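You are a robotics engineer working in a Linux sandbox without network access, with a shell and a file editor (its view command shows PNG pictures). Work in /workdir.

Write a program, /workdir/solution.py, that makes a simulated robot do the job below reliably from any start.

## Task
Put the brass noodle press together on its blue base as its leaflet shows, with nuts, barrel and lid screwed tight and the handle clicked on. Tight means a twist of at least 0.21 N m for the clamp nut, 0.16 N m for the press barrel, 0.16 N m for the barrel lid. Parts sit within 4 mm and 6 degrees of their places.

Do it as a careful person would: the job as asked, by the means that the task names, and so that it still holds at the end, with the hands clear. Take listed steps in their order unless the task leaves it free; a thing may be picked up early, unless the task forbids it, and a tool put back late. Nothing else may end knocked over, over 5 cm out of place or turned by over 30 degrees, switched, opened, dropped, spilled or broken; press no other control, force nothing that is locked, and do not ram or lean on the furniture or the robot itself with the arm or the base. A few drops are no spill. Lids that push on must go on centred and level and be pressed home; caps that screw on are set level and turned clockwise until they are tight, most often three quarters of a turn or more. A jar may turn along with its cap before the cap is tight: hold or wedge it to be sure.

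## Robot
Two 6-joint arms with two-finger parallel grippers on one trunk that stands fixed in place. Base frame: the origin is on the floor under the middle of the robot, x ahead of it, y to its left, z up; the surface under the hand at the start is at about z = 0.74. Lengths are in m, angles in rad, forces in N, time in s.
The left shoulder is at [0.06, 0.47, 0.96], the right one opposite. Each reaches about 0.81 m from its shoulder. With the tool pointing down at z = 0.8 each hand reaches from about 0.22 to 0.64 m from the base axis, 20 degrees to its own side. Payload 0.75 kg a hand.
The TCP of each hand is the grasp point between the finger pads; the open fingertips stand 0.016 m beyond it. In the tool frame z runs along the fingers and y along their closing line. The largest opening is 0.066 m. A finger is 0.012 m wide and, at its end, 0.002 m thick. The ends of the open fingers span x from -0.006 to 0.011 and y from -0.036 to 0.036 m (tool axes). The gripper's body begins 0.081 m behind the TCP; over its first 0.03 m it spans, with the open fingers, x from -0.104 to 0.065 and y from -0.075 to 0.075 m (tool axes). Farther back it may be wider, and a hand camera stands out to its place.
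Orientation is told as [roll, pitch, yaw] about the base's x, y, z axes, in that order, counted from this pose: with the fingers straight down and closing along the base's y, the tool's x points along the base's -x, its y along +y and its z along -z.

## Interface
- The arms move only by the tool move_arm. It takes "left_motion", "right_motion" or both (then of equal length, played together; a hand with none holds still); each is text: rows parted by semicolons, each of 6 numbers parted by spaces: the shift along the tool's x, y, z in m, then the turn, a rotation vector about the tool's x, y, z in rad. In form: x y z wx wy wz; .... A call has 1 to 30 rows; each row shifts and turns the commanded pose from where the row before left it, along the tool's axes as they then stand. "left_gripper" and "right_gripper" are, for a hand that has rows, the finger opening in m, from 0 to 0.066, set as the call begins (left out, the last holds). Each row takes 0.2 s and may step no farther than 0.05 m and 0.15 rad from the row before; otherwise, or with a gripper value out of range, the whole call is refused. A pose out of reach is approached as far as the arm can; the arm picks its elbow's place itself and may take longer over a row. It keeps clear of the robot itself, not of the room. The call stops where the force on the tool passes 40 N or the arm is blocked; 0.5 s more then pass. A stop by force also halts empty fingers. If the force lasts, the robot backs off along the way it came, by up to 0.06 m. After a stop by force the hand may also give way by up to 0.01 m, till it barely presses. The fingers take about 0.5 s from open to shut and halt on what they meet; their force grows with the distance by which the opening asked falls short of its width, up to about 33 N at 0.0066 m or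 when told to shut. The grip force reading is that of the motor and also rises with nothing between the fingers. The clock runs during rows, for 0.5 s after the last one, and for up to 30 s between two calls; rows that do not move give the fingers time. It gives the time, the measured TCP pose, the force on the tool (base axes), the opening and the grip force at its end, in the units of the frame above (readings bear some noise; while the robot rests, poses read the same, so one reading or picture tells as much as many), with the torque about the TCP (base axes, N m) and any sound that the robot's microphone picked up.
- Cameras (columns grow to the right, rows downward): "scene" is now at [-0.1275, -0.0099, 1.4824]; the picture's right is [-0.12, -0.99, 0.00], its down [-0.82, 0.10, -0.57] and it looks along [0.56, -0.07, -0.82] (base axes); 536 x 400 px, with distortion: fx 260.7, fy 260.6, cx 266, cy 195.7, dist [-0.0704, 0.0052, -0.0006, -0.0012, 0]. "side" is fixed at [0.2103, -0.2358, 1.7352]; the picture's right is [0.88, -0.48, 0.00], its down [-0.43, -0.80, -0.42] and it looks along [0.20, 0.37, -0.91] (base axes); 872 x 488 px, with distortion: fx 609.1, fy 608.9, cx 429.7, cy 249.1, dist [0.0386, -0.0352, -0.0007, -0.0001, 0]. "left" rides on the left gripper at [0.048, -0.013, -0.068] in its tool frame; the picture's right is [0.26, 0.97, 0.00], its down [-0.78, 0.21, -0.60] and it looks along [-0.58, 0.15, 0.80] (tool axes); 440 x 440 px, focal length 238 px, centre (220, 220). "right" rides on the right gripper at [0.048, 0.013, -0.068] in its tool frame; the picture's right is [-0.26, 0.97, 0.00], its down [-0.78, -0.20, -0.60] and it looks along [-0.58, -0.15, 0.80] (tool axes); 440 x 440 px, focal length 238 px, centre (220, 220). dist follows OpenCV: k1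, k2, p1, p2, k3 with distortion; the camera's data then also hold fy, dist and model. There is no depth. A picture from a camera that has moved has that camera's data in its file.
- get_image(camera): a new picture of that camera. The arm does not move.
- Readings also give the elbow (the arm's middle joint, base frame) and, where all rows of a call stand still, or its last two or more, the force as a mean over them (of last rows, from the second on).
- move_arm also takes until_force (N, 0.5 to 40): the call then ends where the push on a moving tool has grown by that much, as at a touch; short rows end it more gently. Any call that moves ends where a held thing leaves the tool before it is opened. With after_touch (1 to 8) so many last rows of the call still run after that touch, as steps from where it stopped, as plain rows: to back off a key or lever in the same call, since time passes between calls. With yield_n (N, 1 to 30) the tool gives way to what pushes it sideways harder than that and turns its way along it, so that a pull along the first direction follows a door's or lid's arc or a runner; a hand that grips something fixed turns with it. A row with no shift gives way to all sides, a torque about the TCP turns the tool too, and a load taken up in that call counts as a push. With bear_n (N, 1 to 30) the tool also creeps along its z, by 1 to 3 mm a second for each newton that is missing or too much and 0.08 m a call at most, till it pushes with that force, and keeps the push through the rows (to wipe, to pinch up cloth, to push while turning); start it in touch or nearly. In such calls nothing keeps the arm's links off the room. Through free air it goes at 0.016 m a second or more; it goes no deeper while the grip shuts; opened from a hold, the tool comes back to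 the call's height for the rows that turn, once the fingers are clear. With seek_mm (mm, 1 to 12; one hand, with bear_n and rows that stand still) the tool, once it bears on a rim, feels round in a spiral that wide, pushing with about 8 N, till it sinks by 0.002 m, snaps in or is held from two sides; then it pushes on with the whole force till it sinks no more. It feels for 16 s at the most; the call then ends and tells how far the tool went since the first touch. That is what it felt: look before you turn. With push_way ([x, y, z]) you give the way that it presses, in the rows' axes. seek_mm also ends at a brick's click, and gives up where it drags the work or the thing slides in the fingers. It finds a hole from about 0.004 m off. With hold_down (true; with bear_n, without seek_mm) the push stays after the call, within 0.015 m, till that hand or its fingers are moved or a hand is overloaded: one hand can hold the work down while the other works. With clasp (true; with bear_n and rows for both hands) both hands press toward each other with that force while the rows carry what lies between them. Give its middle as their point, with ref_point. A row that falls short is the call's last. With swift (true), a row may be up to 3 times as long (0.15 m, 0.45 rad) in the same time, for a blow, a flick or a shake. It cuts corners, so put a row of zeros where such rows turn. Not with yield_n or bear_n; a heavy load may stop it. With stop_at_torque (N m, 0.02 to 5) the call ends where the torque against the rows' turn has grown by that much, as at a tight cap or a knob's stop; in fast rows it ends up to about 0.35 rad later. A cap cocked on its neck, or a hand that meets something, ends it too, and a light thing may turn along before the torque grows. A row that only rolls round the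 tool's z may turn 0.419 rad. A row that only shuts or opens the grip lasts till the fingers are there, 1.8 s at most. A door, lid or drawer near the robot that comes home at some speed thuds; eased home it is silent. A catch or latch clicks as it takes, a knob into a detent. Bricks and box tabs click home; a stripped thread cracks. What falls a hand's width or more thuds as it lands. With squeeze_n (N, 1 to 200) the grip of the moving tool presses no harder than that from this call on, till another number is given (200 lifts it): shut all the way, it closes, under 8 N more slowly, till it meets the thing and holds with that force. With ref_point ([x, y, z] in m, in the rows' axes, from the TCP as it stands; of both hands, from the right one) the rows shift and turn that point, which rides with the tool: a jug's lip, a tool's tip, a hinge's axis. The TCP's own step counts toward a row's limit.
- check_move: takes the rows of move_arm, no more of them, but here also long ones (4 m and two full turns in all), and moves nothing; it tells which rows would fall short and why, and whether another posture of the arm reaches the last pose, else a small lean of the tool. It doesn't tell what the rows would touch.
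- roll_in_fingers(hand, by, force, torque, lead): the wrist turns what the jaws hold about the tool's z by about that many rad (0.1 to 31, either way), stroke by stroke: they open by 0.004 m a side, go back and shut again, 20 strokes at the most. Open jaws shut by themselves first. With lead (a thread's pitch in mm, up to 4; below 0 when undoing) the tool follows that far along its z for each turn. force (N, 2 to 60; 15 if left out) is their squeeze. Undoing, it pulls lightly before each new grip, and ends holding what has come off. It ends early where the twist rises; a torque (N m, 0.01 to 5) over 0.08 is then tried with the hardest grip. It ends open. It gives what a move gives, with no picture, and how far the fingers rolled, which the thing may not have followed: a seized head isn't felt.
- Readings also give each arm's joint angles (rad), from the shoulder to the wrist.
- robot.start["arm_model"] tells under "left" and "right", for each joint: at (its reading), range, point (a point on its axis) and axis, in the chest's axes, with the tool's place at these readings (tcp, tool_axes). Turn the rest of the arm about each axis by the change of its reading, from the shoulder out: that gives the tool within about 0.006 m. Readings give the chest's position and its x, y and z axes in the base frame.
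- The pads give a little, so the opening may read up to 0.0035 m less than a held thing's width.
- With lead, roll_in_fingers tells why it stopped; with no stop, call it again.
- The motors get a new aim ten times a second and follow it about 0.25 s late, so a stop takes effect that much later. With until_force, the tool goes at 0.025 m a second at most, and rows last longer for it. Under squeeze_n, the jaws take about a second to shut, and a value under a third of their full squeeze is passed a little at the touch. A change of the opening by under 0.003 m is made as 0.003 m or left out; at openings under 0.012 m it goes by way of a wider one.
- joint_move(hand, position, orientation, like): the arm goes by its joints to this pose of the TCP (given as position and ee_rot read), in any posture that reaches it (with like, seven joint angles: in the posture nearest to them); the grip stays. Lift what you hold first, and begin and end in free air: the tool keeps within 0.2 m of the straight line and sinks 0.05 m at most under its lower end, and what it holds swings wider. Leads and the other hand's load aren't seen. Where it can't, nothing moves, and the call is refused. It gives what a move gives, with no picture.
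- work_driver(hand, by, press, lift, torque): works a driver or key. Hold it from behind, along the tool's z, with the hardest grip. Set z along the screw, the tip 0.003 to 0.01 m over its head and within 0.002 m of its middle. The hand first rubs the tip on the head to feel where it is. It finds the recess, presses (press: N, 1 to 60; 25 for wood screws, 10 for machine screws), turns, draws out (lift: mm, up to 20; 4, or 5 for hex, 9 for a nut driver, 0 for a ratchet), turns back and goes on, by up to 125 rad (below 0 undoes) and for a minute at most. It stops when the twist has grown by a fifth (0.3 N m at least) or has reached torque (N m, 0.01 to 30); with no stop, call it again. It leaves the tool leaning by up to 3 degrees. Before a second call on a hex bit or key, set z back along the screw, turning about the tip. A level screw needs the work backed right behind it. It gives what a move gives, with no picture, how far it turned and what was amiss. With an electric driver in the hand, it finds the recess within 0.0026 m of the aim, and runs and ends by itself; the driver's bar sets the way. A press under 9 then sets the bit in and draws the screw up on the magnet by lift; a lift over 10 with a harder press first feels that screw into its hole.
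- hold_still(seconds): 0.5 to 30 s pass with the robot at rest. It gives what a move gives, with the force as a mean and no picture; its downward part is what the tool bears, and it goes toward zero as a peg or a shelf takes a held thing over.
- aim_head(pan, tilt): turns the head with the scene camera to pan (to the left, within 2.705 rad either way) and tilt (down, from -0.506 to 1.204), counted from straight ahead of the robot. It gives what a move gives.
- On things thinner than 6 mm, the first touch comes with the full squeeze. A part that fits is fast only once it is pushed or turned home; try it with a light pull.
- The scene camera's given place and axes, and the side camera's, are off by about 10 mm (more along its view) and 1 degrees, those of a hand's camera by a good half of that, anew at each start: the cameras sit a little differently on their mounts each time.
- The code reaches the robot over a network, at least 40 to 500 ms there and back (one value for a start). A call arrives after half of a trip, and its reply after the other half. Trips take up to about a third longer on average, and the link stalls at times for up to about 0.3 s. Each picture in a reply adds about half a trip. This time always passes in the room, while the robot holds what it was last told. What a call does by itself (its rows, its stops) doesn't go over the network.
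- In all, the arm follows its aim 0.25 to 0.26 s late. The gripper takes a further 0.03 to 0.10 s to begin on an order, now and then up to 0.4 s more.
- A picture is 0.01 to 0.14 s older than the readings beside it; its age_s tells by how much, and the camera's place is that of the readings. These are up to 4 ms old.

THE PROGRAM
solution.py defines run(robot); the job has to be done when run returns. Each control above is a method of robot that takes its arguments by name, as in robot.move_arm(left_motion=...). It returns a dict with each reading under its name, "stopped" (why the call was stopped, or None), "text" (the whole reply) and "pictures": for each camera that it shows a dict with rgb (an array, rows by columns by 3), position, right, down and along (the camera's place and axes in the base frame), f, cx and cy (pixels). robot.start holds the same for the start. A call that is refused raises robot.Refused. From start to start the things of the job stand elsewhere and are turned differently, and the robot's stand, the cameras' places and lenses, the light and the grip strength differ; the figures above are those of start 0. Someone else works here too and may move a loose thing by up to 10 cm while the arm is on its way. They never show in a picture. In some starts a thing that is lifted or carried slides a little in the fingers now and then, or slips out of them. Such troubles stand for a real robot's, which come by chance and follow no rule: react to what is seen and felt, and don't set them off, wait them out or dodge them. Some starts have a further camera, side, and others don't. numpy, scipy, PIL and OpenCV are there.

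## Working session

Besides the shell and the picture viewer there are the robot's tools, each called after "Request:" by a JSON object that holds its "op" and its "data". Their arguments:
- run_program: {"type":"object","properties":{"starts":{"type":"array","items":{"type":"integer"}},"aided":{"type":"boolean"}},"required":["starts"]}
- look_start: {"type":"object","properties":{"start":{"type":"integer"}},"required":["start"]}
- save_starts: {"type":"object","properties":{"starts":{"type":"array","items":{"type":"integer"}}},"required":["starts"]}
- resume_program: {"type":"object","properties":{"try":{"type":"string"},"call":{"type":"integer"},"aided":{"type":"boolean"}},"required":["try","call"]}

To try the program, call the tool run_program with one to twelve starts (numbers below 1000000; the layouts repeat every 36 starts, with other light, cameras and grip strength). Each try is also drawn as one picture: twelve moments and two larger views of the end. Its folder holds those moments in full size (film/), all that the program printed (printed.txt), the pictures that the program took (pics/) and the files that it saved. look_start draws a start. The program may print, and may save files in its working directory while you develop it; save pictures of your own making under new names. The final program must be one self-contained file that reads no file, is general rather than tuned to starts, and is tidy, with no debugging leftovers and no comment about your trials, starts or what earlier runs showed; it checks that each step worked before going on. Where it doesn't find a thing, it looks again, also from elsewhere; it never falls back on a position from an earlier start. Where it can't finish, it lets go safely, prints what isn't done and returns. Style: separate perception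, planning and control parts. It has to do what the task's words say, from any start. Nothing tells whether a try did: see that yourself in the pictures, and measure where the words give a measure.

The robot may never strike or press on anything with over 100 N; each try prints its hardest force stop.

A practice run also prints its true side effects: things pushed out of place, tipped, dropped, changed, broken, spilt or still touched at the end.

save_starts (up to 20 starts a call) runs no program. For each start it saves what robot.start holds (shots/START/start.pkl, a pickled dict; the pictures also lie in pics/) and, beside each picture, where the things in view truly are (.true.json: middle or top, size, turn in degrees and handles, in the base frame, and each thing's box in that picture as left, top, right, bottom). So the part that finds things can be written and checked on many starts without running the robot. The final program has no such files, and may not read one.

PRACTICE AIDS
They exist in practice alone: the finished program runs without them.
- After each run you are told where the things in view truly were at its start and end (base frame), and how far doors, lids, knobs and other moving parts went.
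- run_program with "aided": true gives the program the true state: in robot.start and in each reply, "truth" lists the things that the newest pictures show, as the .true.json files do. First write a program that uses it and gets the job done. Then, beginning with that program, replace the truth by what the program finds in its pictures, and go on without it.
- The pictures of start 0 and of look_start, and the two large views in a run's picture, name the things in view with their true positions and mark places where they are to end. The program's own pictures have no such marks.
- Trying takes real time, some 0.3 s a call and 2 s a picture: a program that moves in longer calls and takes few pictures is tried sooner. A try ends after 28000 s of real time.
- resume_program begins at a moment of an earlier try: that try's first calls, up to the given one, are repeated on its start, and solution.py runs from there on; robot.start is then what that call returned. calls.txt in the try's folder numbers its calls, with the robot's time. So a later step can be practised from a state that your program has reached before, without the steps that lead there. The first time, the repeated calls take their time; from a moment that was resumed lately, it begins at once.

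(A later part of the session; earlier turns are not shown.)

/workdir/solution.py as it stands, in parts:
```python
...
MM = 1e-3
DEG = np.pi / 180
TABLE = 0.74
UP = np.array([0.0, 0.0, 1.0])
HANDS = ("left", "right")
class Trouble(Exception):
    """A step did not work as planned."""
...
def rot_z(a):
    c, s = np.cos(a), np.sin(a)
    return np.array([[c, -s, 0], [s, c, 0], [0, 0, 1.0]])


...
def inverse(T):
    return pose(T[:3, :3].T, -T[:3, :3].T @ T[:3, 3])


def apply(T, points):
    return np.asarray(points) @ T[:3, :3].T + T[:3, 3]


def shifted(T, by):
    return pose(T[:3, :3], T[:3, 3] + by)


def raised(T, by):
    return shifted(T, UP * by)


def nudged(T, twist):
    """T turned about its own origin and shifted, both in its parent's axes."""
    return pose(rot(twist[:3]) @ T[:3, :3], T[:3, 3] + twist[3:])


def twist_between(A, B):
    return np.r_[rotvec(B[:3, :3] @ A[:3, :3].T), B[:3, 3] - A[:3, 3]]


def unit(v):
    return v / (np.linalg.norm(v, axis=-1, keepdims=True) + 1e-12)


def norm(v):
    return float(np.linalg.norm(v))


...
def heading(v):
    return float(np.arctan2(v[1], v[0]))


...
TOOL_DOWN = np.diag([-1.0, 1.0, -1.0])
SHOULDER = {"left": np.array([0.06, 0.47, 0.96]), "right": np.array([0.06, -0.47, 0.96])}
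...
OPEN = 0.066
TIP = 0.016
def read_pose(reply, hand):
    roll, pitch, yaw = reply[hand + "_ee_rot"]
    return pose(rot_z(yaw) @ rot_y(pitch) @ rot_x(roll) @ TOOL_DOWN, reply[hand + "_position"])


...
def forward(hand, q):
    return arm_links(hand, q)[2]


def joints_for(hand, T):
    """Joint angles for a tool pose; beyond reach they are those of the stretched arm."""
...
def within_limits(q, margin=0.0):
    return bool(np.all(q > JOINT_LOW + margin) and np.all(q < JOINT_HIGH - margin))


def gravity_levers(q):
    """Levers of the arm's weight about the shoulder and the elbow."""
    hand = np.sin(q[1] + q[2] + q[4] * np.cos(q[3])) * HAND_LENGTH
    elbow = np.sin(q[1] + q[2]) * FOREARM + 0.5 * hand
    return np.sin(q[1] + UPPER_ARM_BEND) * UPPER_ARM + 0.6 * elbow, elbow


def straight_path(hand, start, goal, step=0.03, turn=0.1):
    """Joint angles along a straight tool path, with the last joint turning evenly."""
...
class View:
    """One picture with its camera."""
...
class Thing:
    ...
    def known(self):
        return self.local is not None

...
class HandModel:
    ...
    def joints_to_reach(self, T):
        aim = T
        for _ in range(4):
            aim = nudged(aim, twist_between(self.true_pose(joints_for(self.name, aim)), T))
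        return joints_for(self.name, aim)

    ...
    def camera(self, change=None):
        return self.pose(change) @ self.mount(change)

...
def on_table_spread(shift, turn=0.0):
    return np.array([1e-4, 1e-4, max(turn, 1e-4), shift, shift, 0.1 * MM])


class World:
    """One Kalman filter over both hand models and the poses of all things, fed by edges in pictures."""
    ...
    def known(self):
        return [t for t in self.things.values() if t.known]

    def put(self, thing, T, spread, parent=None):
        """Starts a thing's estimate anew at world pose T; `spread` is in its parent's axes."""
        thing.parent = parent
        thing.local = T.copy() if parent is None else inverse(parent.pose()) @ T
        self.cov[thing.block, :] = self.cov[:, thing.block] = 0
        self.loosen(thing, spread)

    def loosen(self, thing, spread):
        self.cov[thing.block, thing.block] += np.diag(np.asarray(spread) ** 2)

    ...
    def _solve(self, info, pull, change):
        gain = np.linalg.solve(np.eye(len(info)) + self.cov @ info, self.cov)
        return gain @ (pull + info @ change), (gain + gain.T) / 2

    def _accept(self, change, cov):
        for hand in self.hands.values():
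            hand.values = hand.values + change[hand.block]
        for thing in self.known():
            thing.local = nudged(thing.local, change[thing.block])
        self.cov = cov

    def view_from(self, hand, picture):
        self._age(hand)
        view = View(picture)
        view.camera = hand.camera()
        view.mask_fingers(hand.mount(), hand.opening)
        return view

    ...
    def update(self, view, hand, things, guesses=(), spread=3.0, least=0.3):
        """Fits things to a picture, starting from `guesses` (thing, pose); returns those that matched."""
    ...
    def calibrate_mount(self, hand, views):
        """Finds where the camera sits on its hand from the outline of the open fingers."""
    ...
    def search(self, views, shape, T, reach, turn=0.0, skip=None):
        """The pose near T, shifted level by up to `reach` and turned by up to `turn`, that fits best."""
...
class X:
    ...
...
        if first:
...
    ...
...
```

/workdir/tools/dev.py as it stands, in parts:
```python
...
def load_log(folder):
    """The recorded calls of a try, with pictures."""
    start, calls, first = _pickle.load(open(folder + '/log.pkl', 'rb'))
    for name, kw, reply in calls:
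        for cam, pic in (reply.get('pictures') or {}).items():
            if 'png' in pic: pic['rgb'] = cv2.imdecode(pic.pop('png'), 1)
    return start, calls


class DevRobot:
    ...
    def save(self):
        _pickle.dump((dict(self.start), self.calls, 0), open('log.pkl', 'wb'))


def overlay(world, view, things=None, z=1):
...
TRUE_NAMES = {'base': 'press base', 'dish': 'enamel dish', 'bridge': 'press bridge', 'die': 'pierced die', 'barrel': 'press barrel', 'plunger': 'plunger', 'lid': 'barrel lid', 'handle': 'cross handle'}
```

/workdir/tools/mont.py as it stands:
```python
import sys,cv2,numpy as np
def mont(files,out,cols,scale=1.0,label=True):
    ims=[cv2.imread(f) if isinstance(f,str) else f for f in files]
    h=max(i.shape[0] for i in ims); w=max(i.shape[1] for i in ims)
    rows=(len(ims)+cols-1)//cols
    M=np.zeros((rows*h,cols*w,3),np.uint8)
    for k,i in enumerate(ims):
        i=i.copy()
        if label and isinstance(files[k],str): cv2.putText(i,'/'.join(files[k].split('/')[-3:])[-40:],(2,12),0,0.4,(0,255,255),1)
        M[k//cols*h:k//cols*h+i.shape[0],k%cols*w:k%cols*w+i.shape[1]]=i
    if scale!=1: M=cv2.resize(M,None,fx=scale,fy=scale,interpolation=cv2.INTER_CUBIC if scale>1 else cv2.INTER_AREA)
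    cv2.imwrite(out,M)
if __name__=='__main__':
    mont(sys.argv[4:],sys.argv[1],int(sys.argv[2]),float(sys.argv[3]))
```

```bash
    print(h,'%.1fs'%(time.time()-t0),'innov',(d[:3]/DEG).round(2),(d[3:]/MM).round(1),' '.join('%s %.2f'%(t.name[:3],t.match) for t in g)); ims.append(overlay(W,v))
for t in W.known(): print(t.name,((t.place-tr[t.name][:3,3])/MM).round(1))
mont([ims[i] for i in(0,1,5,10,22,23,27,32)],'v/m.png',4)
E
OMP_NUM_THREADS=1 python3 tools/t2.py 2
```

```text
/dev/vda        252G  1.9G   80G   3% /
0.8799531472838549 [-0.0067  0.0032 -0.0059  0.0046  0.0037 -0.0051]
0.8366166001489674 [-0.01    0.0028  0.0061 -0.0069  0.0028  0.0147]
left 0.2s innov [-1.14  1.83  0.88] [-1.5 -2.   3.9] bas 0.58
left 0.2s innov [-0.05 -0.04  2.77] [-0.2 -3.2 -0.9] bas 0.64
left 0.3s innov [ 0.41 -0.25  0.2 ] [ 0.   0.4 -0.5] bas 0.75
left 0.1s innov [ 0.19 -0.27 -0.68] [-0.1  0.7 -3. ] bas 0.69 bri 0.80 nut 0.80
left 0.1s innov [-0.19  0.28  0.18] [ 0.5  0.1 -0. ] bas 0.67 dis 0.75 bri 0.69
left 0.1s innov [-0.12  0.06  0.12] [-0.5 -0.5 -0.5] bas 0.71 bri 0.85
left 0.1s innov [-0.07 -0.08  0.06] [-0.4  0.1  0.1] bas 0.66 dis 0.74 bri 0.76 nut 0.79 lid 0.83
left 0.1s innov [ 0.01 -0.   -0.05] [-0.5 -0.8  0.5] bas 0.62 dis 0.75 bri 0.83 nut 0.77 lid 0.75
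left 0.1s innov [ 0.09 -0.03  0.15] [-0.5 -1.   0.1] bas 0.65 dis 0.80 bri 0.70 lid 0.71
left 0.1s innov [-0.07 -0.09 -0.  ] [-0.1  1.2 -0.4] bas 0.62 dis 0.72 bri 0.84 nut 0.80
left 0.1s innov [ 0.02 -0.07  0.08] [ 0.6 -0.2  0.1] bas 0.51 dis 0.67 bri 0.72 lid 0.81
left 0.1s innov [-0.08  0.14 -0.01] [ 0.3 -0.3  0.2] bas 0.61 dis 0.72 bri 0.73 lid 0.75
left 0.2s innov [-0.02 -0.08 -0.  ] [-0.1 -0.6 -0.3] bas 0.65 dis 0.76 bri 0.74 nut 0.79 lid 0.75
left 0.1s innov [-0.    0.01  0.03] [-0.8 -0.4 -0.4] bas 0.75 dis 0.74 bri 0.82 lid 0.76
left 0.1s innov [ 0.   -0.01  0.09] [ 0.2  1.  -0.1] bas 0.71 dis 0.64 bri 0.77
left 0.1s innov [ 0.1  -0.12  0.06] [ 0.1  0.3 -0.2] bas 0.61 dis 0.54 bri 0.79
left 0.1s innov [-0.11 -0.07 -0.01] [0.2 0.9 0.6] bas 0.60 bri 0.79 nut 0.78 lid 0.80
left 0.1s innov [-0.04  0.01  0.03] [-0.7 -0.4 -0.1] bas 0.75 dis 0.74 bri 0.73 nut 0.76 lid 0.77
left 0.1s innov [-0.    0.01  0.15] [ 0.5 -0.5 -0.3] bas 0.69 dis 0.70 lid 0.81
left 0.2s innov [ 0.2  -0.    0.02] [ 0.3 -0.4 -0.8] bas 0.73 bri 0.78 nut 0.81 lid 0.81 han 0.59
left 0.2s innov [-0.04 -0.06  0.07] [-0.4 -0.4 -0.1] bas 0.76 dis 0.76 bri 0.76 lid 0.79 han 0.60
left 0.3s innov [ 0.08 -0.01 -0.01] [-0.   0.3 -0.2] bas 0.70 bri 0.83 nut 0.82 lid 0.82
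right 0.2s innov [-0.65  0.97  5.17] [-0.5 -7.1  1.5] bas 0.75
right 0.2s innov [-0.3  -0.05 -0.14] [-0.5  0.1 -2.2] bas 0.69
right 0.1s innov [ 0.1  -0.02 -0.06] [-0.2  0.3  1.3] bas 0.71
right 0.2s innov [-0.12 -0.1   0.19] [ 1.5 -1.3 -2.6] bas 0.66 dis 0.74 nut 0.78 nut 0.76 lid 0.75 han 0.64
right 0.2s innov [ 0.05 -0.1   0.02] [-0.2  0.3 -0.8] bas 0.70 dis 0.62 bri 0.77 plu 0.71 nut 0.73 nut 0.80 lid 0.76 han 0.62
right 0.2s innov [0.07 0.1  0.03] [ 0.8 -0.   0.3] bas 0.59 dis 0.67
right 0.2s innov [ 0.   -0.04 -0.06] [-0.3  0.8 -0. ] bas 0.69 dis 0.60 bri 0.69 die 0.65 plu 0.69 nut 0.71 nut 0.68 lid 0.74 han 0.59
right 0.2s innov [ 0.02 -0.03  0.04] [-0.5  0.1  0.2] bas 0.75 dis 0.60 bri 0.65 nut 0.68 lid 0.72 han 0.62
right 0.4s innov [0.   0.03 0.11] [ 0.2 -0.  -1. ] bas 0.64 dis 0.52 nut 0.80 lid 0.70 han 0.58
right 0.2s innov [-0.03 -0.09 -0.1 ] [-0.8  0.1  0.5] bas 0.63 dis 0.63 nut 0.72 lid 0.79
right 0.2s innov [ 0.04 -0.02  0.08] [ 0.   0.3 -0.3] nut 0.81 han 0.52
right 0.2s innov [0.03 0.09 0.04] [0.1 0.3 0.8] bas 0.71 dis 0.59 bri 0.63 nut 0.72 nut 0.69 lid 0.74 han 0.69
right 0.2s innov [ 0.03  0.01 -0.02] [-0.1  0.1 -0.7] bas 0.69 dis 0.65 bri 0.74 nut 0.73 nut 0.78 lid 0.75 han 0.56
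right 0.2s innov [-0.06 -0.08 -0.01] [ 0.5 -0.1 -0. ] bas 0.65 dis 0.71 bri 0.79 nut 0.74 nut 0.84 lid 0.73 han 0.55
right 0.4s innov [ 0.02 -0.02 -0.03] [-0.2 -0.5 -0.2] bas 0.70 dis 0.65 nut 0.76 nut 0.72 lid 0.77 han 0.47
right 0.2s innov [0.07 0.12 0.02] [0.1 0.3 0.2] bas 0.72 dis 0.62 bri 0.71 nut 0.74 nut 0.75 lid 0.76 han 0.65
right 0.2s innov [ 0.06 -0.04  0.04] [ 0.3 -0.3 -0.3] bas 0.72 dis 0.70 plu 0.72 nut 0.80 lid 0.72 han 0.49
right 0.2s innov [-0.04  0.01 -0.  ] [ 0.1 -0.1 -0.1] bas 0.72 dis 0.57 bri 0.76 nut 0.75 lid 0.77 han 0.60
right 0.2s innov [ 0.1  -0.07  0.1 ] [-0.  -0.5 -0.1] bas 0.71 dis 0.69 bri 0.80 nut 0.73 nut 0.73 lid 0.76 han 0.50
right 0.2s innov [-0.06 -0.01 -0.08] [-1.   0.4 -0. ] bas 0.66 bri 0.57 nut 0.73 lid 0.72
right 0.2s innov [ 0.03 -0.05 -0.  ] [ 0.3 -0.4 -0.3] bas 0.71 dis 0.68 bri 0.82 nut 0.76 nut 0.74 lid 0.75 han 0.49
right 0.2s innov [-0.05  0.1  -0.  ] [-0.1  0.1  0.1] bas 0.51 nut 0.75 lid 0.71 han 0.41
base [-3.9 -5.5  0.1]
dish [-1.9 -5.3  0. ]
bridge [-2.  -5.1 -0. ]
die [-4.3 -6.7 -0. ]
plunger [-4.3 -6.  -0. ]
nut 1 [-3.2 -4.9 -0.1]
nut 2 [-4.2 -4.5  0. ]
lid [-4.3 -5.  -0. ]
handle [-4.5 -5.1 -0. ]
```

```bash
cd /workdir; cat > src/e_control.py <<'E'


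# ======================================================================================
# Control: the robot's calls, and arms that make up for sag and friction
# ======================================================================================

JOINT_FRICTION = np.array([0.0043, 0.0085, 0.008, 0.002, 0.0025, 0.005])
JOINT_STIFFNESS = np.array([43.0, 265.0, 227.0, 10.4, 37.0, 10.4])
SAG_PER_LEVER = 0.045


def rows_text(rows):
    return "; ".join(" ".join("%.5f" % v for v in row) for row in rows)


class Link:
    """Calls the robot and keeps the hand models' readings up to date."""

    def __init__(self, robot, world):
        self.robot, self.world, self.reply = robot, world, robot.start

    def call(self, name, **arguments):
        try:
            self.reply = getattr(self.robot, name)(**arguments)
        except self.robot.Refused as refusal:
            raise Trouble("%s was refused: %s" % (name, refusal))
        for hand, model in self.world.hands.items():
            model.joints = joints_for(hand, read_pose(self.reply, hand))
            model.opening = self.reply[hand + "_width"]
        return self.reply

    def picture(self, camera):
        return self.robot.get_image(camera=camera)["pictures"][camera]


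class Arm:
    """Moves one hand to true poses. `command` follows the robot's own aim, as joint angles."""

    def __init__(self, name, link):
        self.name, self.link, self.model = name, link, link.world.hands[name]
        self.bias = np.zeros(6)
        self.squeeze = None
        self.forget_command()

    @property
    def joints(self):
        return self.model.joints

    @property
    def opening(self):
        return self.model.opening

    def pose(self):
        return self.model.pose()

    def _rest(self, q):
        """The command under which the arm would hang at q with no friction at work."""
        aim = q + self.bias
        aim[1:3] -= SAG_PER_LEVER * np.array(gravity_levers(q))
        return aim

    def forget_command(self):
        self.bias = np.zeros(6)
        self.command = self._rest(self.joints)

    def send(self, commands, grip=None, **options):
        """Plays joint commands as rows; returns False if the robot ended them early."""
        if grip is not None:
            options[self.name + "_gripper"] = float(np.clip(grip, 0, OPEN))
        rows, aims = [], []
        at = forward(self.name, self.command)
        for q in commands:
            goal = forward(self.name, q)
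            twist = twist_between(at, goal)
            count = int(max(norm(twist[:3]) / 0.145, norm(twist[3:]) / 0.048)) + 1
            for _ in range(count):
                rows.append(np.r_[twist[3:] @ at[:3, :3], twist[:3] @ at[:3, :3]] / count)
                at = nudged(at, twist / count)
                aims.append(at)
        for first in range(0, len(rows), 30):
            reply = self.link.call("move_arm", **{self.name + "_motion": rows_text(rows[first:first + 30])}, **options)
            self.command = joints_for(self.name, aims[:first + 30][-1])
            if reply["stopped"] or "out of reach" in reply["text"]:
                self.forget_command()
                return False
        return True

    def follow(self, path, free=True, **options):
        """Takes the joints along a path, leading each by its friction; learns the sag if the way is free."""
        before = last = self.joints
        lead, commands = np.zeros(6), []
        for q in path:
            lead = np.clip(0.5 * lead + (q - last) / 0.0012, -1, 1)
            commands.append(self._rest(q) + lead * JOINT_FRICTION)
            last = q
        if not self.send(commands, **options):
            return False
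        if free:
            slack = self.command - self._rest(self.joints)
            moved = (np.abs(self.joints - before) > 0.002) & (np.abs(lead) > 0.99)
            self.bias += slack - np.where(moved, lead * JOINT_FRICTION, np.clip(slack, -JOINT_FRICTION, JOINT_FRICTION))
        return True

    def move(self, T, step=0.03, **options):
        path = straight_path(self.name, self.joints, self.model.joints_to_reach(T), step)
        return self.follow(path, **options)

    def settle(self, T, within=0.5 * MM, point=(0, 0, TIP), tries=5):
        """Corrects until a point of the tool is at its place; returns the miss."""
        for attempt in range(tries + 1):
            now = self.pose()
            miss = (apply(now, point) - apply(T, point)) * (1, 1, 0.5)
            miss = max(norm(miss), 0.07 * norm(twist_between(now, T)[:3]))
            if miss < within or attempt == tries:
                return miss
            self.follow([self.model.joints_to_reach(T)])

    def load_offset(self, force):
        """How far the command must lead the joints for the tool to push with this force."""
        here = forward(self.name, self.joints)[:3, 3]
        levers = np.array([forward(self.name, self.joints + d)[:3, 3] - here for d in np.eye(6) * 1e-4]) / 1e-4
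        return levers @ force / JOINT_STIFFNESS

    def grip(self, opening, squeeze=None, rows=1):
        options = {} if squeeze in (None, self.squeeze) else {"squeeze_n": squeeze}
        self.squeeze = squeeze or self.squeeze
        self.send([self.command] * rows, grip=opening, **options)
        return self.opening

    def look(self):
        return self.link.world.view_from(self.model, self.link.picture(self.name))
E
cat > tools/build.sh <<'E'
#!/bin/bash
# usage: build.sh [experiment file]  -> solution.py with dev harness ; build.sh final -> clean
cd /workdir
if [ "$1" = final ]; then cat src/*.py > solution.py; else cat src/*.py tools/dev.py $@ > solution.py; fi
python3 -c "import ast;ast.parse(open('solution.py').read())"
E
chmod +x tools/build.sh; grep -A16 "== 21 " starts.txt | cut -c1-100
mkdir -p exp; cat > exp/common.py <<'E'
def down(yaw): return rot_z(yaw) @ TOOL_DOWN
class X:
    def __init__(s, robot):
        s.r = robot; T = robot.truth; tr = {k: T[v] for k, v in TRUE_NAMES.items()}
        tr['nut 1'], tr['nut 2'] = T['nuts']
        s.W = W = World(robot.start, list(tr)); s.link = Link(robot, W); s.A = {h: Arm(h, s.link) for h in HANDS}; s.n = 0
        for k, t in tr.items():
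            if t['tilt'] < 10: W.put(W[k], pose(rot_z(t['yaw'] * DEG), t['centre'][:2] + [TABLE]), on_table_spread(.001, .01))
        for h in HANDS: print('mount', W.calibrate_mount(W.hands[h], [View(robot.start['pictures'][h])]))
    def look(s, h, first=False, tag=''):
        W = s.W; a = s.A[h]; v = a.look(); c0 = v.camera.copy()
        if first:
            b = W['base']; W.loosen(b, on_table_spread(0, 0)); sc, T = W.search([v], b.shape, b.pose(), .04, .15, b)
            keep = b.local.copy(); cov = W.cov[b.block, b.block].copy(); W.loosen(b, on_table_spread(.02, .1))
            g = W.update(v, a.model, [b], [(b, T)], 6)
            H = np.zeros_like(W.cov); H[b.block, b.block] = np.linalg.inv(cov); pull = np.zeros(len(H)); pull[b.block] = H[b.block, b.block] @ twist_between(b.local, keep)
            W._accept(*W._solve(H, pull, np.zeros(len(H))))
        g = W.update(v, a.model, W.known()); d = twist_between(c0, v.camera); s.n += 1
        print('look', s.n, tag, h, 'innov', (d[:3] / DEG).round(2), (d[3:] / MM).round(1), ' '.join('%s %.2f' % (t.name[:3], t.match) for t in g))
        cv2.imwrite('ov%02d.png' % s.n, overlay(W, v)); return v
    def go(s, h, T, tol=None, tag='', **kw):
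        a = s.A[h]; q = a.model.joints_to_reach(T)
        if not within_limits(q): print('!! limits', tag, q)
        a.move(T, **kw); e0 = twist_between(T, a.pose()); n = len(s.r.calls)
        if tol: a.settle(T, tol)
        e = twist_between(T, a.pose())
        print('go', len(s.r.calls), tag, T[:3, 3], 'first', (e0[3:] / MM).round(1), 'then', len(s.r.calls) - n, (e[3:] / MM).round(1), (e[:3] / DEG).round(2), 'bias', (a.bias * 1e3).round(0))
    def state(s, h, tag=''):
        a = s.A[h]; r = s.link.reply
        print('  st', len(s.r.calls), tag, 't', r['time_s'], a.pose()[:3, 3], 'w', a.opening, 'gf', r[h + '_grip_force'], 'F', r[h + '_contact_force'], 'M', r[h + '_torque'], 'q5 %.2f' % a.joints[5])
    def truth(s, *names):
        s.link.picture('scene')
        for n in names:
            t = s.r.truth.get(TRUE_NAMES.get(n, n))
            for u in (t if isinstance(t, list) else [t]): print('  true', n, u['centre'], u['yaw'], u['tilt'], u['foot_top_z'])
    def calib(s, h):
        b = s.W['base'].place; hd = heading(b - SHOULDER[h])
        for i, (back, z, spin) in enumerate(((.02, .98, 0), (.0, .93, 1.2), (.0, .95, -1.4), (.03, .9, .3))):
            R = down(hd + spin); p = b + R[:, 0] * .02 - unit((b - SHOULDER[h]) * (1, 1, 0)) * back; p[2] = z
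            s.go(h, pose(R, p)); s.look(h, i == 0)
    def pick(s, h, name, G, pre=OPEN, squeeze=None, lift=.05):
        """G: tool pose in the thing's frame"""
        W = s.W; a = s.A[h]; t = W[name]
        T = t.pose() @ G; here = a.pose()
        s.go(h, raised(here, max(0, .9 - here[2, 3]))); s.go(h, raised(T, .9 - T[2, 3]), grip=pre)
        s.go(h, raised(T, .05)); s.look(h, tag=name); T = t.pose() @ G
        s.go(h, raised(T, .025), .0008); s.look(h, tag=name); T = t.pose() @ G
        s.go(h, T, .0006, step=.01); s.state(h, 'before'); a.grip(0, squeeze, 3); s.state(h, 'closed')
        W.put(t, t.pose(), np.r_[[2 * DEG] * 3, [1.5 * MM] * 3], a.model); l0 = t.local.copy()
        s.go(h, raised(T, lift), step=.015); s.state(h, 'lifted'); s.look(h, tag='held'); d = twist_between(l0, t.local)
        print('  in hand', name, t.local[:3, 3] / MM, 'changed', (d[:3] / DEG).round(2), (d[3:] / MM).round(1))
    def tool_for(s, h, name, T): return T @ inverse(s.W[name].local)
def run(robot):
    r = DevRobot(robot, *REPLAY)
    try: main(r)
    finally: r.save()
REPLAY = ()
E
cat > exp/e1.py <<'E'
def main(r):
    x = X(r); W = x.W; h = 'left'; a = x.A[h]
    x.go('right', pose(down(0), (.25, -.45, 1.02))); x.calib(h)
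    # nut grip
    n = min(('nut 1', 'nut 2'), key=lambda k: norm(W[k].place - SHOULDER[h]))
    yaw = heading(W[n].place - SHOULDER[h]) - heading(W[n].pose()[:3, 0])
    x.pick(h, n, pose(down(yaw), (0, 0, .019))); x.truth('nuts')
    T = raised(a.pose(), -.0505); x.go(h, T, step=.01); a.grip(OPEN, rows=3); W.put(W[n], pose(p=W[n].place * (1, 1, 0) + UP * TABLE), on_table_spread(.002)); x.go(h, raised(T, .15))
    # base by a post
    B = W['base'].pose(); sx = min((-1, 1), key=lambda s_: norm(apply(B, (s_ * .078, 0, 0)) - SHOULDER[h]))
    for yaw in (np.pi / 2, -np.pi / 2):
        G = pose(down(yaw), (sx * .078, 0, .078))
        if abs(a.model.joints_to_reach(B @ G)[5]) < 1.6: break
    x.go(h, raised(B @ G, .1)); x.pick(h, 'base', G, lift=.002); x.truth('base')
    for i in range(4):
        a.follow([a.model.joints_to_reach(raised(B @ G, .01 + .01 * i))], free=False); x.state(h); x.truth('base')
    x.look(h)
    for i in range(1, 4):
        a.follow(straight_path(h, a.joints, a.model.joints_to_reach(shifted(B @ G, (-.02 * i, .0, .02))), .005), free=False); x.state(h); x.truth('base')
    a.move(shifted(B @ G, (-.06, 0, 0)), step=.005, free=False); a.grip(OPEN, rows=3); x.go(h, raised(a.pose(), .1)); x.truth('base')
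E
tools/build.sh exp/common.py exp/e1.py
```

```text
== 21 ['scene', 'right', 'left', 'side'] [0.147, 0.986] [0.0001, -0.0001, 0.96] [0.3183, 0.1547, 1.0
    barrel lid [0.537, -0.123, 0.749] [0.056, 0.056, 0.019] -8.0 0 [0.74, 0.759]
    clamp nut [0.28, 0.072, 0.747] [0.03, 0.03, 0.015] -1.0 0 [0.74, 0.755]
    clamp nut [0.52, -0.189, 0.747] [0.03, 0.03, 0.015] 99.0 0 [0.74, 0.755]
    cross handle [0.287, -0.041, 0.754] [0.11, 0.028, 0.028] -83.0 0 [0.74, 0.768]
    enamel dish [0.455, 0.335, 0.755] [0.104, 0.104, 0.03] 9.0 0 [0.74, 0.77]
    filler cap [0.275, -0.35, 0.748] [0.03, 0.03, 0.016] 90.0 0 [0.74, 0.756]
    flame spreader [0.275, -0.265, 0.754] [0.058, 0.058, 0.028] -90.0 0 [0.74, 0.768]
    pierced die [0.283, -0.163, 0.748] [0.041, 0.041, 0.016] -90.0 0 [0.74, 0.756]
    plunger [0.526, 0.061, 0.803] [0.035, 0.035, 0.126] -60.0 0 [0.74, 0.866]
    pot stand [0.435, -0.33, 0.811] [0.194, 0.194, 0.143] -90.0 0 [0.74, 0.883]
    press barrel [0.395, -0.067, 0.767] [0.06, 0.06, 0.095] -178.0 96 [0.732, 0.801]
    press base [0.41, 0.125, 0.794] [0.2, 0.124, 0.109] -90.0 0 [0.74, 0.849]
    press bridge [0.272, 0.326, 0.748] [0.19, 0.058, 0.017] -96.0 0 [0.74, 0.757]
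    press leaflet [0.708, 0.165, 0.873] [0.42, 0.193, 0.265] -88.0 0 [0.74, 1.005]
    wick knob [0.275, -0.425, 0.749] [0.027, 0.027, 0.018] 90.0 0 [0.74, 0.758]
== 22 ['scene', 'right', 'left', 'side'] [0.264, 0.833] [-0.0002, -0.0, 0.9598] [0.3057, 0.1789, 1.0
```

Request:
{"op": "run_program", "data": {"starts": [21], "aided": true}}

```text
start 21: the program ran to its end; ended at 71 s after 58 calls; force stops 0; side effects: none; picture: runs/008_start21/film.png
truly, at the start (base frame, m): press base middle [0.41, 0.125, 0.794], turned -90.0 degrees; enamel dish middle [0.455, 0.335, 0.755], turned 9.0 degrees; press bridge middle [0.272, 0.326, 0.748], turned -96.0 degrees; pierced die middle [0.283, -0.163, 0.748], turned -90.0 degrees; plunger middle [0.526, 0.061, 0.803], turned -60.0 degrees; clamp nut middle [0.28, 0.072, 0.747], turned -1.0 degrees; clamp nut middle [0.52, -0.189, 0.747], turned 99.0 degrees; press barrel middle [0.395, -0.067, 0.767], turned -178.0 degrees; barrel lid middle [0.537, -0.123, 0.749], turned -8.0 degrees; cross handle middle [0.287, -0.041, 0.754], turned -83.0 degrees; pot stand middle [0.435, -0.33, 0.811], turned -90.0 degrees; flame spreader middle [0.275, -0.265, 0.754], turned -90.0 degrees; filler cap middle [0.275, -0.35, 0.748], turned 90.0 degrees; wick knob middle [0.275, -0.425, 0.749], turned 90.0 degrees; press leaflet middle [0.708, 0.165, 0.873], turned -88.0 degrees
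truly, at the end (base frame, m): press base middle [0.376, 0.136, 0.795], turned -71.0 degrees; enamel dish middle [0.455, 0.335, 0.755], turned 9.0 degrees; press bridge middle [0.272, 0.326, 0.748], turned -96.0 degrees; pierced die middle [0.283, -0.163, 0.748], turned -90.0 degrees; plunger middle [0.526, 0.061, 0.803], turned -60.0 degrees; clamp nut middle [0.28, 0.075, 0.748], turned 5.0 degrees; clamp nut middle [0.52, -0.189, 0.747], turned 99.0 degrees; press barrel middle [0.395, -0.067, 0.767], turned -178.0 degrees; barrel lid middle [0.537, -0.123, 0.749], turned -8.0 degrees; cross handle middle [0.287, -0.041, 0.754], turned -83.0 degrees; wick knob middle [0.275, -0.425, 0.749], turned 90.0 degrees; pot stand middle [0.435, -0.33, 0.811], turned -90.0 degrees; filler cap middle [0.275, -0.35, 0.748], turned 90.0 degrees; stove tank middle [0.41, -0.575, 0.798], turned -90.0 degrees; flame spreader middle [0.275, -0.265, 0.754], turned -90.0 degrees; press leaflet middle [0.708, 0.165, 0.873], turned -88.0 degrees
]
look 8 base left innov [-0.03  0.02 -0.13] [ 0.2  0.5 -0.5] bas 0.71 dis 0.80
go 32  [0.4099 0.2031 0.8429] first [-0.1  0.4 -0.5] then 0 [-0.1  0.4 -0.5] [ 0.18  0.17 -0.02] bias [ 0.  1. -3.  1. -3. -4.]
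look 9 base left innov [ 0.06 -0.   -0.02] [-0.3  0.2 -0.4] bas 0.72 dis 0.81
go 35  [0.4099 0.2031 0.8179] first [-0.7 -0.4 -0.6] then 1 [-0.   0.2  0.2] [ 0.1  -0.09 -0.2 ] bias [ 0.  2. -8.  4.  3. -4.]
  st 35 before t 51.9 [0.4099 0.2033 0.818 ] w 0.0659 gf 0.1 F [-5.3, 5.0, 1.5] M [-0.07, -0.03, -0.04] q5 0.64
  st 36 closed t 53.6 [0.41   0.2032 0.818 ] w 0.0167 gf 32.7 F [-5.4, 3.9, 1.4] M [-0.2, -0.14, 0.01] q5 0.64
go 37  [0.4099 0.2031 0.8199] first [-0.   0.1 -1.8] then 0 [-0.   0.1 -1.8] [ 0.1  -0.04 -0.14] bias [ 0. -2. -9.  6.  7. -4.]
  st 37 lifted t 54.5 [0.4099 0.2032 0.8181] w 0.0167 gf 33.1 F [2.3, 0.0, -6.9] M [0.09, -0.08, -0.13] q5 0.64
look 10 held left innov [ 0.02 -0.03 -0.04] [0.4 0.1 0.2] bas 0.68 dis 0.83
  in hand base [ -0.0956 -77.991   78.8438] changed [-0.12 -0.31 -0.12] [-0.1  0.2  0.8]
  true base [0.41, 0.125, 0.795] -90.0 0 [0.74, 0.849]
  st 40  t 56.0 [0.4081 0.204  0.8185] w 0.0167 gf 32.8 F [3.4, -2.0, -16.9] M [-0.17, -0.22, -0.01] q5 0.65
  true base [0.408, 0.126, 0.795] -89.0 0 [0.74, 0.849]
  st 42  t 57.1 [0.403  0.2047 0.8208] w 0.0167 gf 33.1 F [4.6, -5.0, -20.5] M [-0.19, -0.19, 0.16] q5 0.64
  true base [0.405, 0.127, 0.795] -87.0 1 [0.74, 0.851]
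  st 44  t 58.3 [0.3999 0.2037 0.8254] w 0.0167 gf 33.0 F [2.5, -5.7, -25.3] M [0.05, -0.08, -0.06] q5 0.64
  true base [0.404, 0.126, 0.798] -86.0 2 [0.74, 0.856]
  st 46  t 59.4 [0.398  0.2049 0.8282] w 0.0167 gf 32.6 F [6.4, -9.7, -29.4] M [0.01, -0.11, -0.02] q5 0.64
  true base [0.403, 0.128, 0.799] -86.0 3 [0.74, 0.858]
look 11  left innov [ 0.02 -0.02 -0.  ] [ 0.  -0.   0.1] dis 0.82
  st 49  t 61.4 [0.3862 0.2089 0.8228] w 0.0165 gf 33.3 F [12.4, -7.9, -17.6] M [-0.13, 0.11, -0.06] q5 0.67
  true base [0.396, 0.132, 0.796] -82.0 1 [0.74, 0.851]
  st 51  t 63.4 [0.3687 0.2096 0.8239] w 0.0163 gf 33.3 F [11.3, -6.0, -17.4] M [-0.09, -0.01, -0.13] q5 0.70
  true base [0.386, 0.134, 0.796] -76.0 1 [0.74, 0.851]
  st 53  t 65.2 [0.3507 0.209  0.8246] w 0.0163 gf 34.1 F [11.8, -5.8, -18.3] M [-0.22, -0.07, 0.13] q5 0.74
  true base [0.376, 0.136, 0.796] -71.0 1 [0.74, 0.851]
go 57  [0.3505 0.2097 0.9223] first [ 0.4 -0.8  1. ] then 0 [ 0.4 -0.8  1. ] [-0.12  0.05 -0.15] bias [ 0. -2. -4.  6.  4. -4.]
  true base [0.376, 0.136, 0.795] -71.0 0 [0.74, 0.849]
```

```bash
cd /workdir; R=$(ls -d runs/*|tail -1); cut -c1-200 $R/printed.txt; python3 tools/mont.py v/m.png 4 1 $(ls $R/ov*.png | tail -8)
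```

```text
mount 0.869223888942161
mount 0.8134987791043318
go 1  [ 0.25 -0.45  1.02] first [-1.2  0.9  2.3] then 0 [-1.2  0.9  2.3] [-0.23 -0.11  0.11] bias [-10.   6.   4.   4.  -8.  -8.]
go 2  [0.3815 0.1531 0.98  ] first [-0.2  0.4 -0.1] then 0 [-0.2  0.4 -0.1] [-0.24  0.08 -0.05] bias [ 2.  3. -5. -2.  4.  4.]
look 1  left innov [ 0.37 -0.98  0.36] [ 0.2 -1.8 -0.2] bas 0.75 dis 0.76 plu 0.65 lid 0.73 han 0.66 nut 0.75
go 4  [0.3918 0.1168 0.93  ] first [-0.3 -0.6 -1. ] then 0 [-0.3 -0.6 -1. ] [-0.05 -0.13  0.01] bias [ 0.  3. -8. -1.  9.  1.]
look 2  left innov [-0.01 -0.15  0.01] [-1.4  0.6  0.3] bas 0.76 dis 0.57 bri 0.80
go 6  [0.4214 0.1414 0.95  ] first [-1.  -0.   1.1] then 0 [-1.  -0.   1.1] [ 0.3  -0.02  0.1 ] bias [-3.  3. -6.  2.  3. -4.]
look 3  left innov [-0.07  0.21 -0.1 ] [-0.6 -0.6 -0.4] bas 0.77 bri 0.78 die 0.70 plu 0.67 han 0.55 nut 0.75
go 8  [0.3709 0.1553 0.9   ] first [ 1.7  1.4 -3.5] then 0 [ 1.7  1.4 -3.5] [0.39 0.48 0.1 ] bias [ 3. -9.  0.  2. -2. -0.]
look 4  left innov [-0.08  0.09 -0.04] [0.8 0.6 0.1] bas 0.70 dis 0.78 plu 0.57 nut 0.75
go 10  [0.3737 0.1573 0.9   ] first [-0.4 -0.1  0.9] then 0 [-0.4 -0.1  0.9] [-0.05 -0.1   0.06] bias [ 3. -6. -1.  2. -1. -0.]
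go 11  [0.2805 0.0724 0.9   ] first [-2.  -1.8  1.8] then 0 [-2.  -1.8  1.8] [-0.43 -0.01 -0.27] bias [-2. -2. -2. -2.  2.  2.]
go 12  [0.2805 0.0724 0.809 ] first [ 1.9 -0.5  0.1] then 0 [ 1.9 -0.5  0.1] [-0.19 -0.24  0.42] bias [ 1. -2. -0.  1.  6.  2.]
look 5 nut 1 left innov [-0.13 -0.06 -0.01] [-0.3 -0.4 -0.5] bas 0.65 die 0.67 lid 0.59 han 0.66 nut 0.76 nut 0.62
go 14  [0.2805 0.0724 0.784 ] first [0.6 0.2 0.3] then 0 [0.6 0.2 0.3] [ 0.22 -0.07  0.52] bias [ 1. -3.  3.  5.  0. -9.]
look 6 nut 1 left innov [ 0.09  0.13 -0.06] [-0.2 -0.3  0.4] bas 0.53 die 0.44 lid 0.50 han 0.64 nut 0.76 nut 0.38
go 19  [0.2805 0.0724 0.759 ] first [-1.5  0.2 -1.1] then 3 [-0.3 -0.2 -0.7] [-0.17  0.02 -0.1 ] bias [ 1. -6.  0. -2.  7. -2.]
  st 19 before t 33.0 [0.2802 0.0721 0.7584] w 0.0659 gf 0.1 F [1.9, -5.1, -1.7] M [0.09, 0.0, 0.05] q5 -0.01
  st 20 closed t 34.5 [0.28   0.0728 0.7583] w 0.027 gf 32.9 F [3.4, -3.9, 0.7] M [0.1, 0.01, -0.04] q5 -0.02
go 21  [0.2805 0.0724 0.809 ] first [-0.5  2.  -2.2] then 0 [-0.5  2.  -2.2] [ 0.36 -0.02  0.15] bias [ 1. -8. -6.  0.  9. -7.]
  st 21 lifted t 36.0 [0.28   0.0743 0.8069] w 0.027 gf 32.5 F [0.9, -0.4, -5.6] M [-0.12, 0.0, -0.05] q5 -0.01
look 7 held left innov [-0.07 -0.11  0.05] [ 0.2 -0.1  0.6] bas 0.56 lid 0.43 nut 0.66 nut 0.60
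  in hand nut 1 [-1.1249 -0.3524 18.0586] changed [ 0.43  1.01 -0.  ] [-0.5 -0.6 -0.2]
  true nuts [0.281, 0.073, 0.797] 5.0 0 [0.789, 0.804]
  true nuts [0.52, -0.189, 0.747] 99.0 0 [0.74, 0.755]
go 24  [0.2804 0.0742 0.7571] first [-0.4  1.   2.7] then 0 [-0.4  1.   2.7] [ 0.29  0.1  -0.37] bias [ 1. -2. -6.  0. -2. -5.]
go 26  [0.2804 0.0742 0.9071] first [ 1.1 -1.5 -1.8] then 0 [ 1.1 -1.5 -1.8] [ 0.05 -0.11 -0.07] bias [  1. -10.   1.   2.   0.  -5.]
go 27  [0.4099 0.2031 0.9179] first [-0.7 -0.2  3.1] then 0 [-0.7 -0.2  3.1] [-0.34 -0.24 -0.28] bias [ 0. -1. -3.  0.  1.  0.]
go 28  [0.4092 0.2029 0.921 ] first [ 0.1 -0.1 -0. ] then 0 [ 0.1 -0.1 -0. ] [-0.   -0.    0.06] bias [ 0. -1. -3.  0.  1.  0.]
go 29  [0.4099 0.2031 0.9   ] first [-0.1  0.6  1.1] then 0 [-0.1  0.6  1.1] [ 0.04 -0.24  0.01] bias [ 0.  4. -6.  3.  3. -2.]
go 30  [0.4099 0.2031 0.8679] first [-0.4 -0.8  0.1] then 0 [-0.4 -0.8  0.1] [-0.1   0.13  0.17] bias [ 0.  3. -5.  0.  1. -4.]
look 8 base left innov [-0.03  0.02 -0.13] [ 0.2  0.5 -0.5] bas 0.71 dis 0.80
go 32  [0.4099 0.2031 0.8429] first [-0.1  0.4 -0.5] then 0 [-0.1  0.4 -0.5] [ 0.18  0.17 -0.02] bias [ 0.  1. -3.  1. -3. -4.]
look 9 base left innov [ 0.06 -0.   -0.02] [-0.3  0.2 -0.4] bas 0.72 dis 0.81
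go 35  [0.4099 0.2031 0.8179] first [-0.7 -0.4 -0.6] then 1 [-0.   0.2  0.2] [ 0.1  -0.09 -0.2 ] bias [ 0.  2. -8.  4.  3. -4.]
  st 35 before t 51.9 [0.4099 0.2033 0.818 ] w 0.0659 gf 0.1 F [-5.3, 5.0, 1.5] M [-0.07, -0.03, -0.04] q5 0.64
  st 36 closed t 53.6 [0.41   0.2032 0.818 ] w 0.0167 gf 32.7 F [-5.4, 3.9, 1.4] M [-0.2, -0.14, 0.01] q5 0.64
go 37  [0.4099 0.2031 0.8199] first [-0.   0.1 -1.8] then 0 [-0.   0.1 -1.8] [ 0.1  -0.04 -0.14] bias [ 0. -2. -9.  6.  7. -4.]
  st 37 lifted t 54.5 [0.4099 0.2032 0.8181] w 0.0167 gf 33.1 F [2.3, 0.0, -6.9] M [0.09, -0.08, -0.13] q5 0.64
look 10 held left innov [ 0.02 -0.03 -0.04] [0.4 0.1 0.2] bas 0.68 dis 0.83
  in hand base [ -0.0956 -77.991   78.8438] changed [-0.12 -0.31 -0.12] [-0.1  0.2  0.8]
  true base [0.41, 0.125, 0.795] -90.0 0 [0.74, 0.849]
  st 40  t 56.0 [0.4081 0.204  0.8185] w 0.0167 gf 32.8 F [3.4, -2.0, -16.9] M [-0.17, -0.22, -0.01] q5 0.65
  true base [0.408, 0.126, 0.795] -89.0 0 [0.74, 0.849]
  st 42  t 57.1 [0.403  0.2047 0.8208] w 0.0167 gf 33.1 F [4.6, -5.0, -20.5] M [-0.19, -0.19, 0.16] q5 0.64
  true base [0.405, 0.127, 0.795] -87.0 1 [0.74, 0.851]
  st 44  t 58.3 [0.3999 0.2037 0.8254] w 0.0167 gf 33.0 F [2.5, -5.7, -25.3] M [0.05, -0.08, -0.06] q5 0.64
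  true base [0.404, 0.126, 0.798] -86.0 2 [0.74, 0.856]
  st 46  t 59.4 [0.398  0.2049 0.8282] w 0.0167 gf 32.6 F [6.4, -9.7, -29.4] M [0.01, -0.11, -0.02] q5 0.64
  true base [0.403, 0.128, 0.799] -86.0 3 [0.74, 0.858]
look 11  left innov [ 0.02 -0.02 -0.  ] [ 0.  -0.   0.1] dis 0.82
  st 49  t 61.4 [0.3862 0.2089 0.8228] w 0.0165 gf 33.3 F [12.4, -7.9, -17.6] M [-0.13, 0.11, -0.06] q5 0.67
  true base [0.396, 0.132, 0.796] -82.0 1 [0.74, 0.851]
  st 51  t 63.4 [0.3687 0.2096 0.8239] w 0.0163 gf 33.3 F [11.3, -6.0, -17.4] M [-0.09, -0.01, -0.13] q5 0.70
  true base [0.386, 0.134, 0.796] -76.0 1 [0.74, 0.851]
  st 53  t 65.2 [0.3507 0.209  0.8246] w 0.0163 gf 34.1 F [11.8, -5.8, -18.3] M [-0.22, -0.07, 0.13] q5 0.74
  true base [0.376, 0.136, 0.796] -71.0 1 [0.74, 0.851]
go 57  [0.3505 0.2097 0.9223] first [ 0.4 -0.8  1. ] then 0 [ 0.4 -0.8  1. ] [-0.12  0.05 -0.15] bias [ 0. -2. -4.  6.  4. -4.]
  true base [0.376, 0.136, 0.795] -71.0 0 [0.74, 0.849]
```

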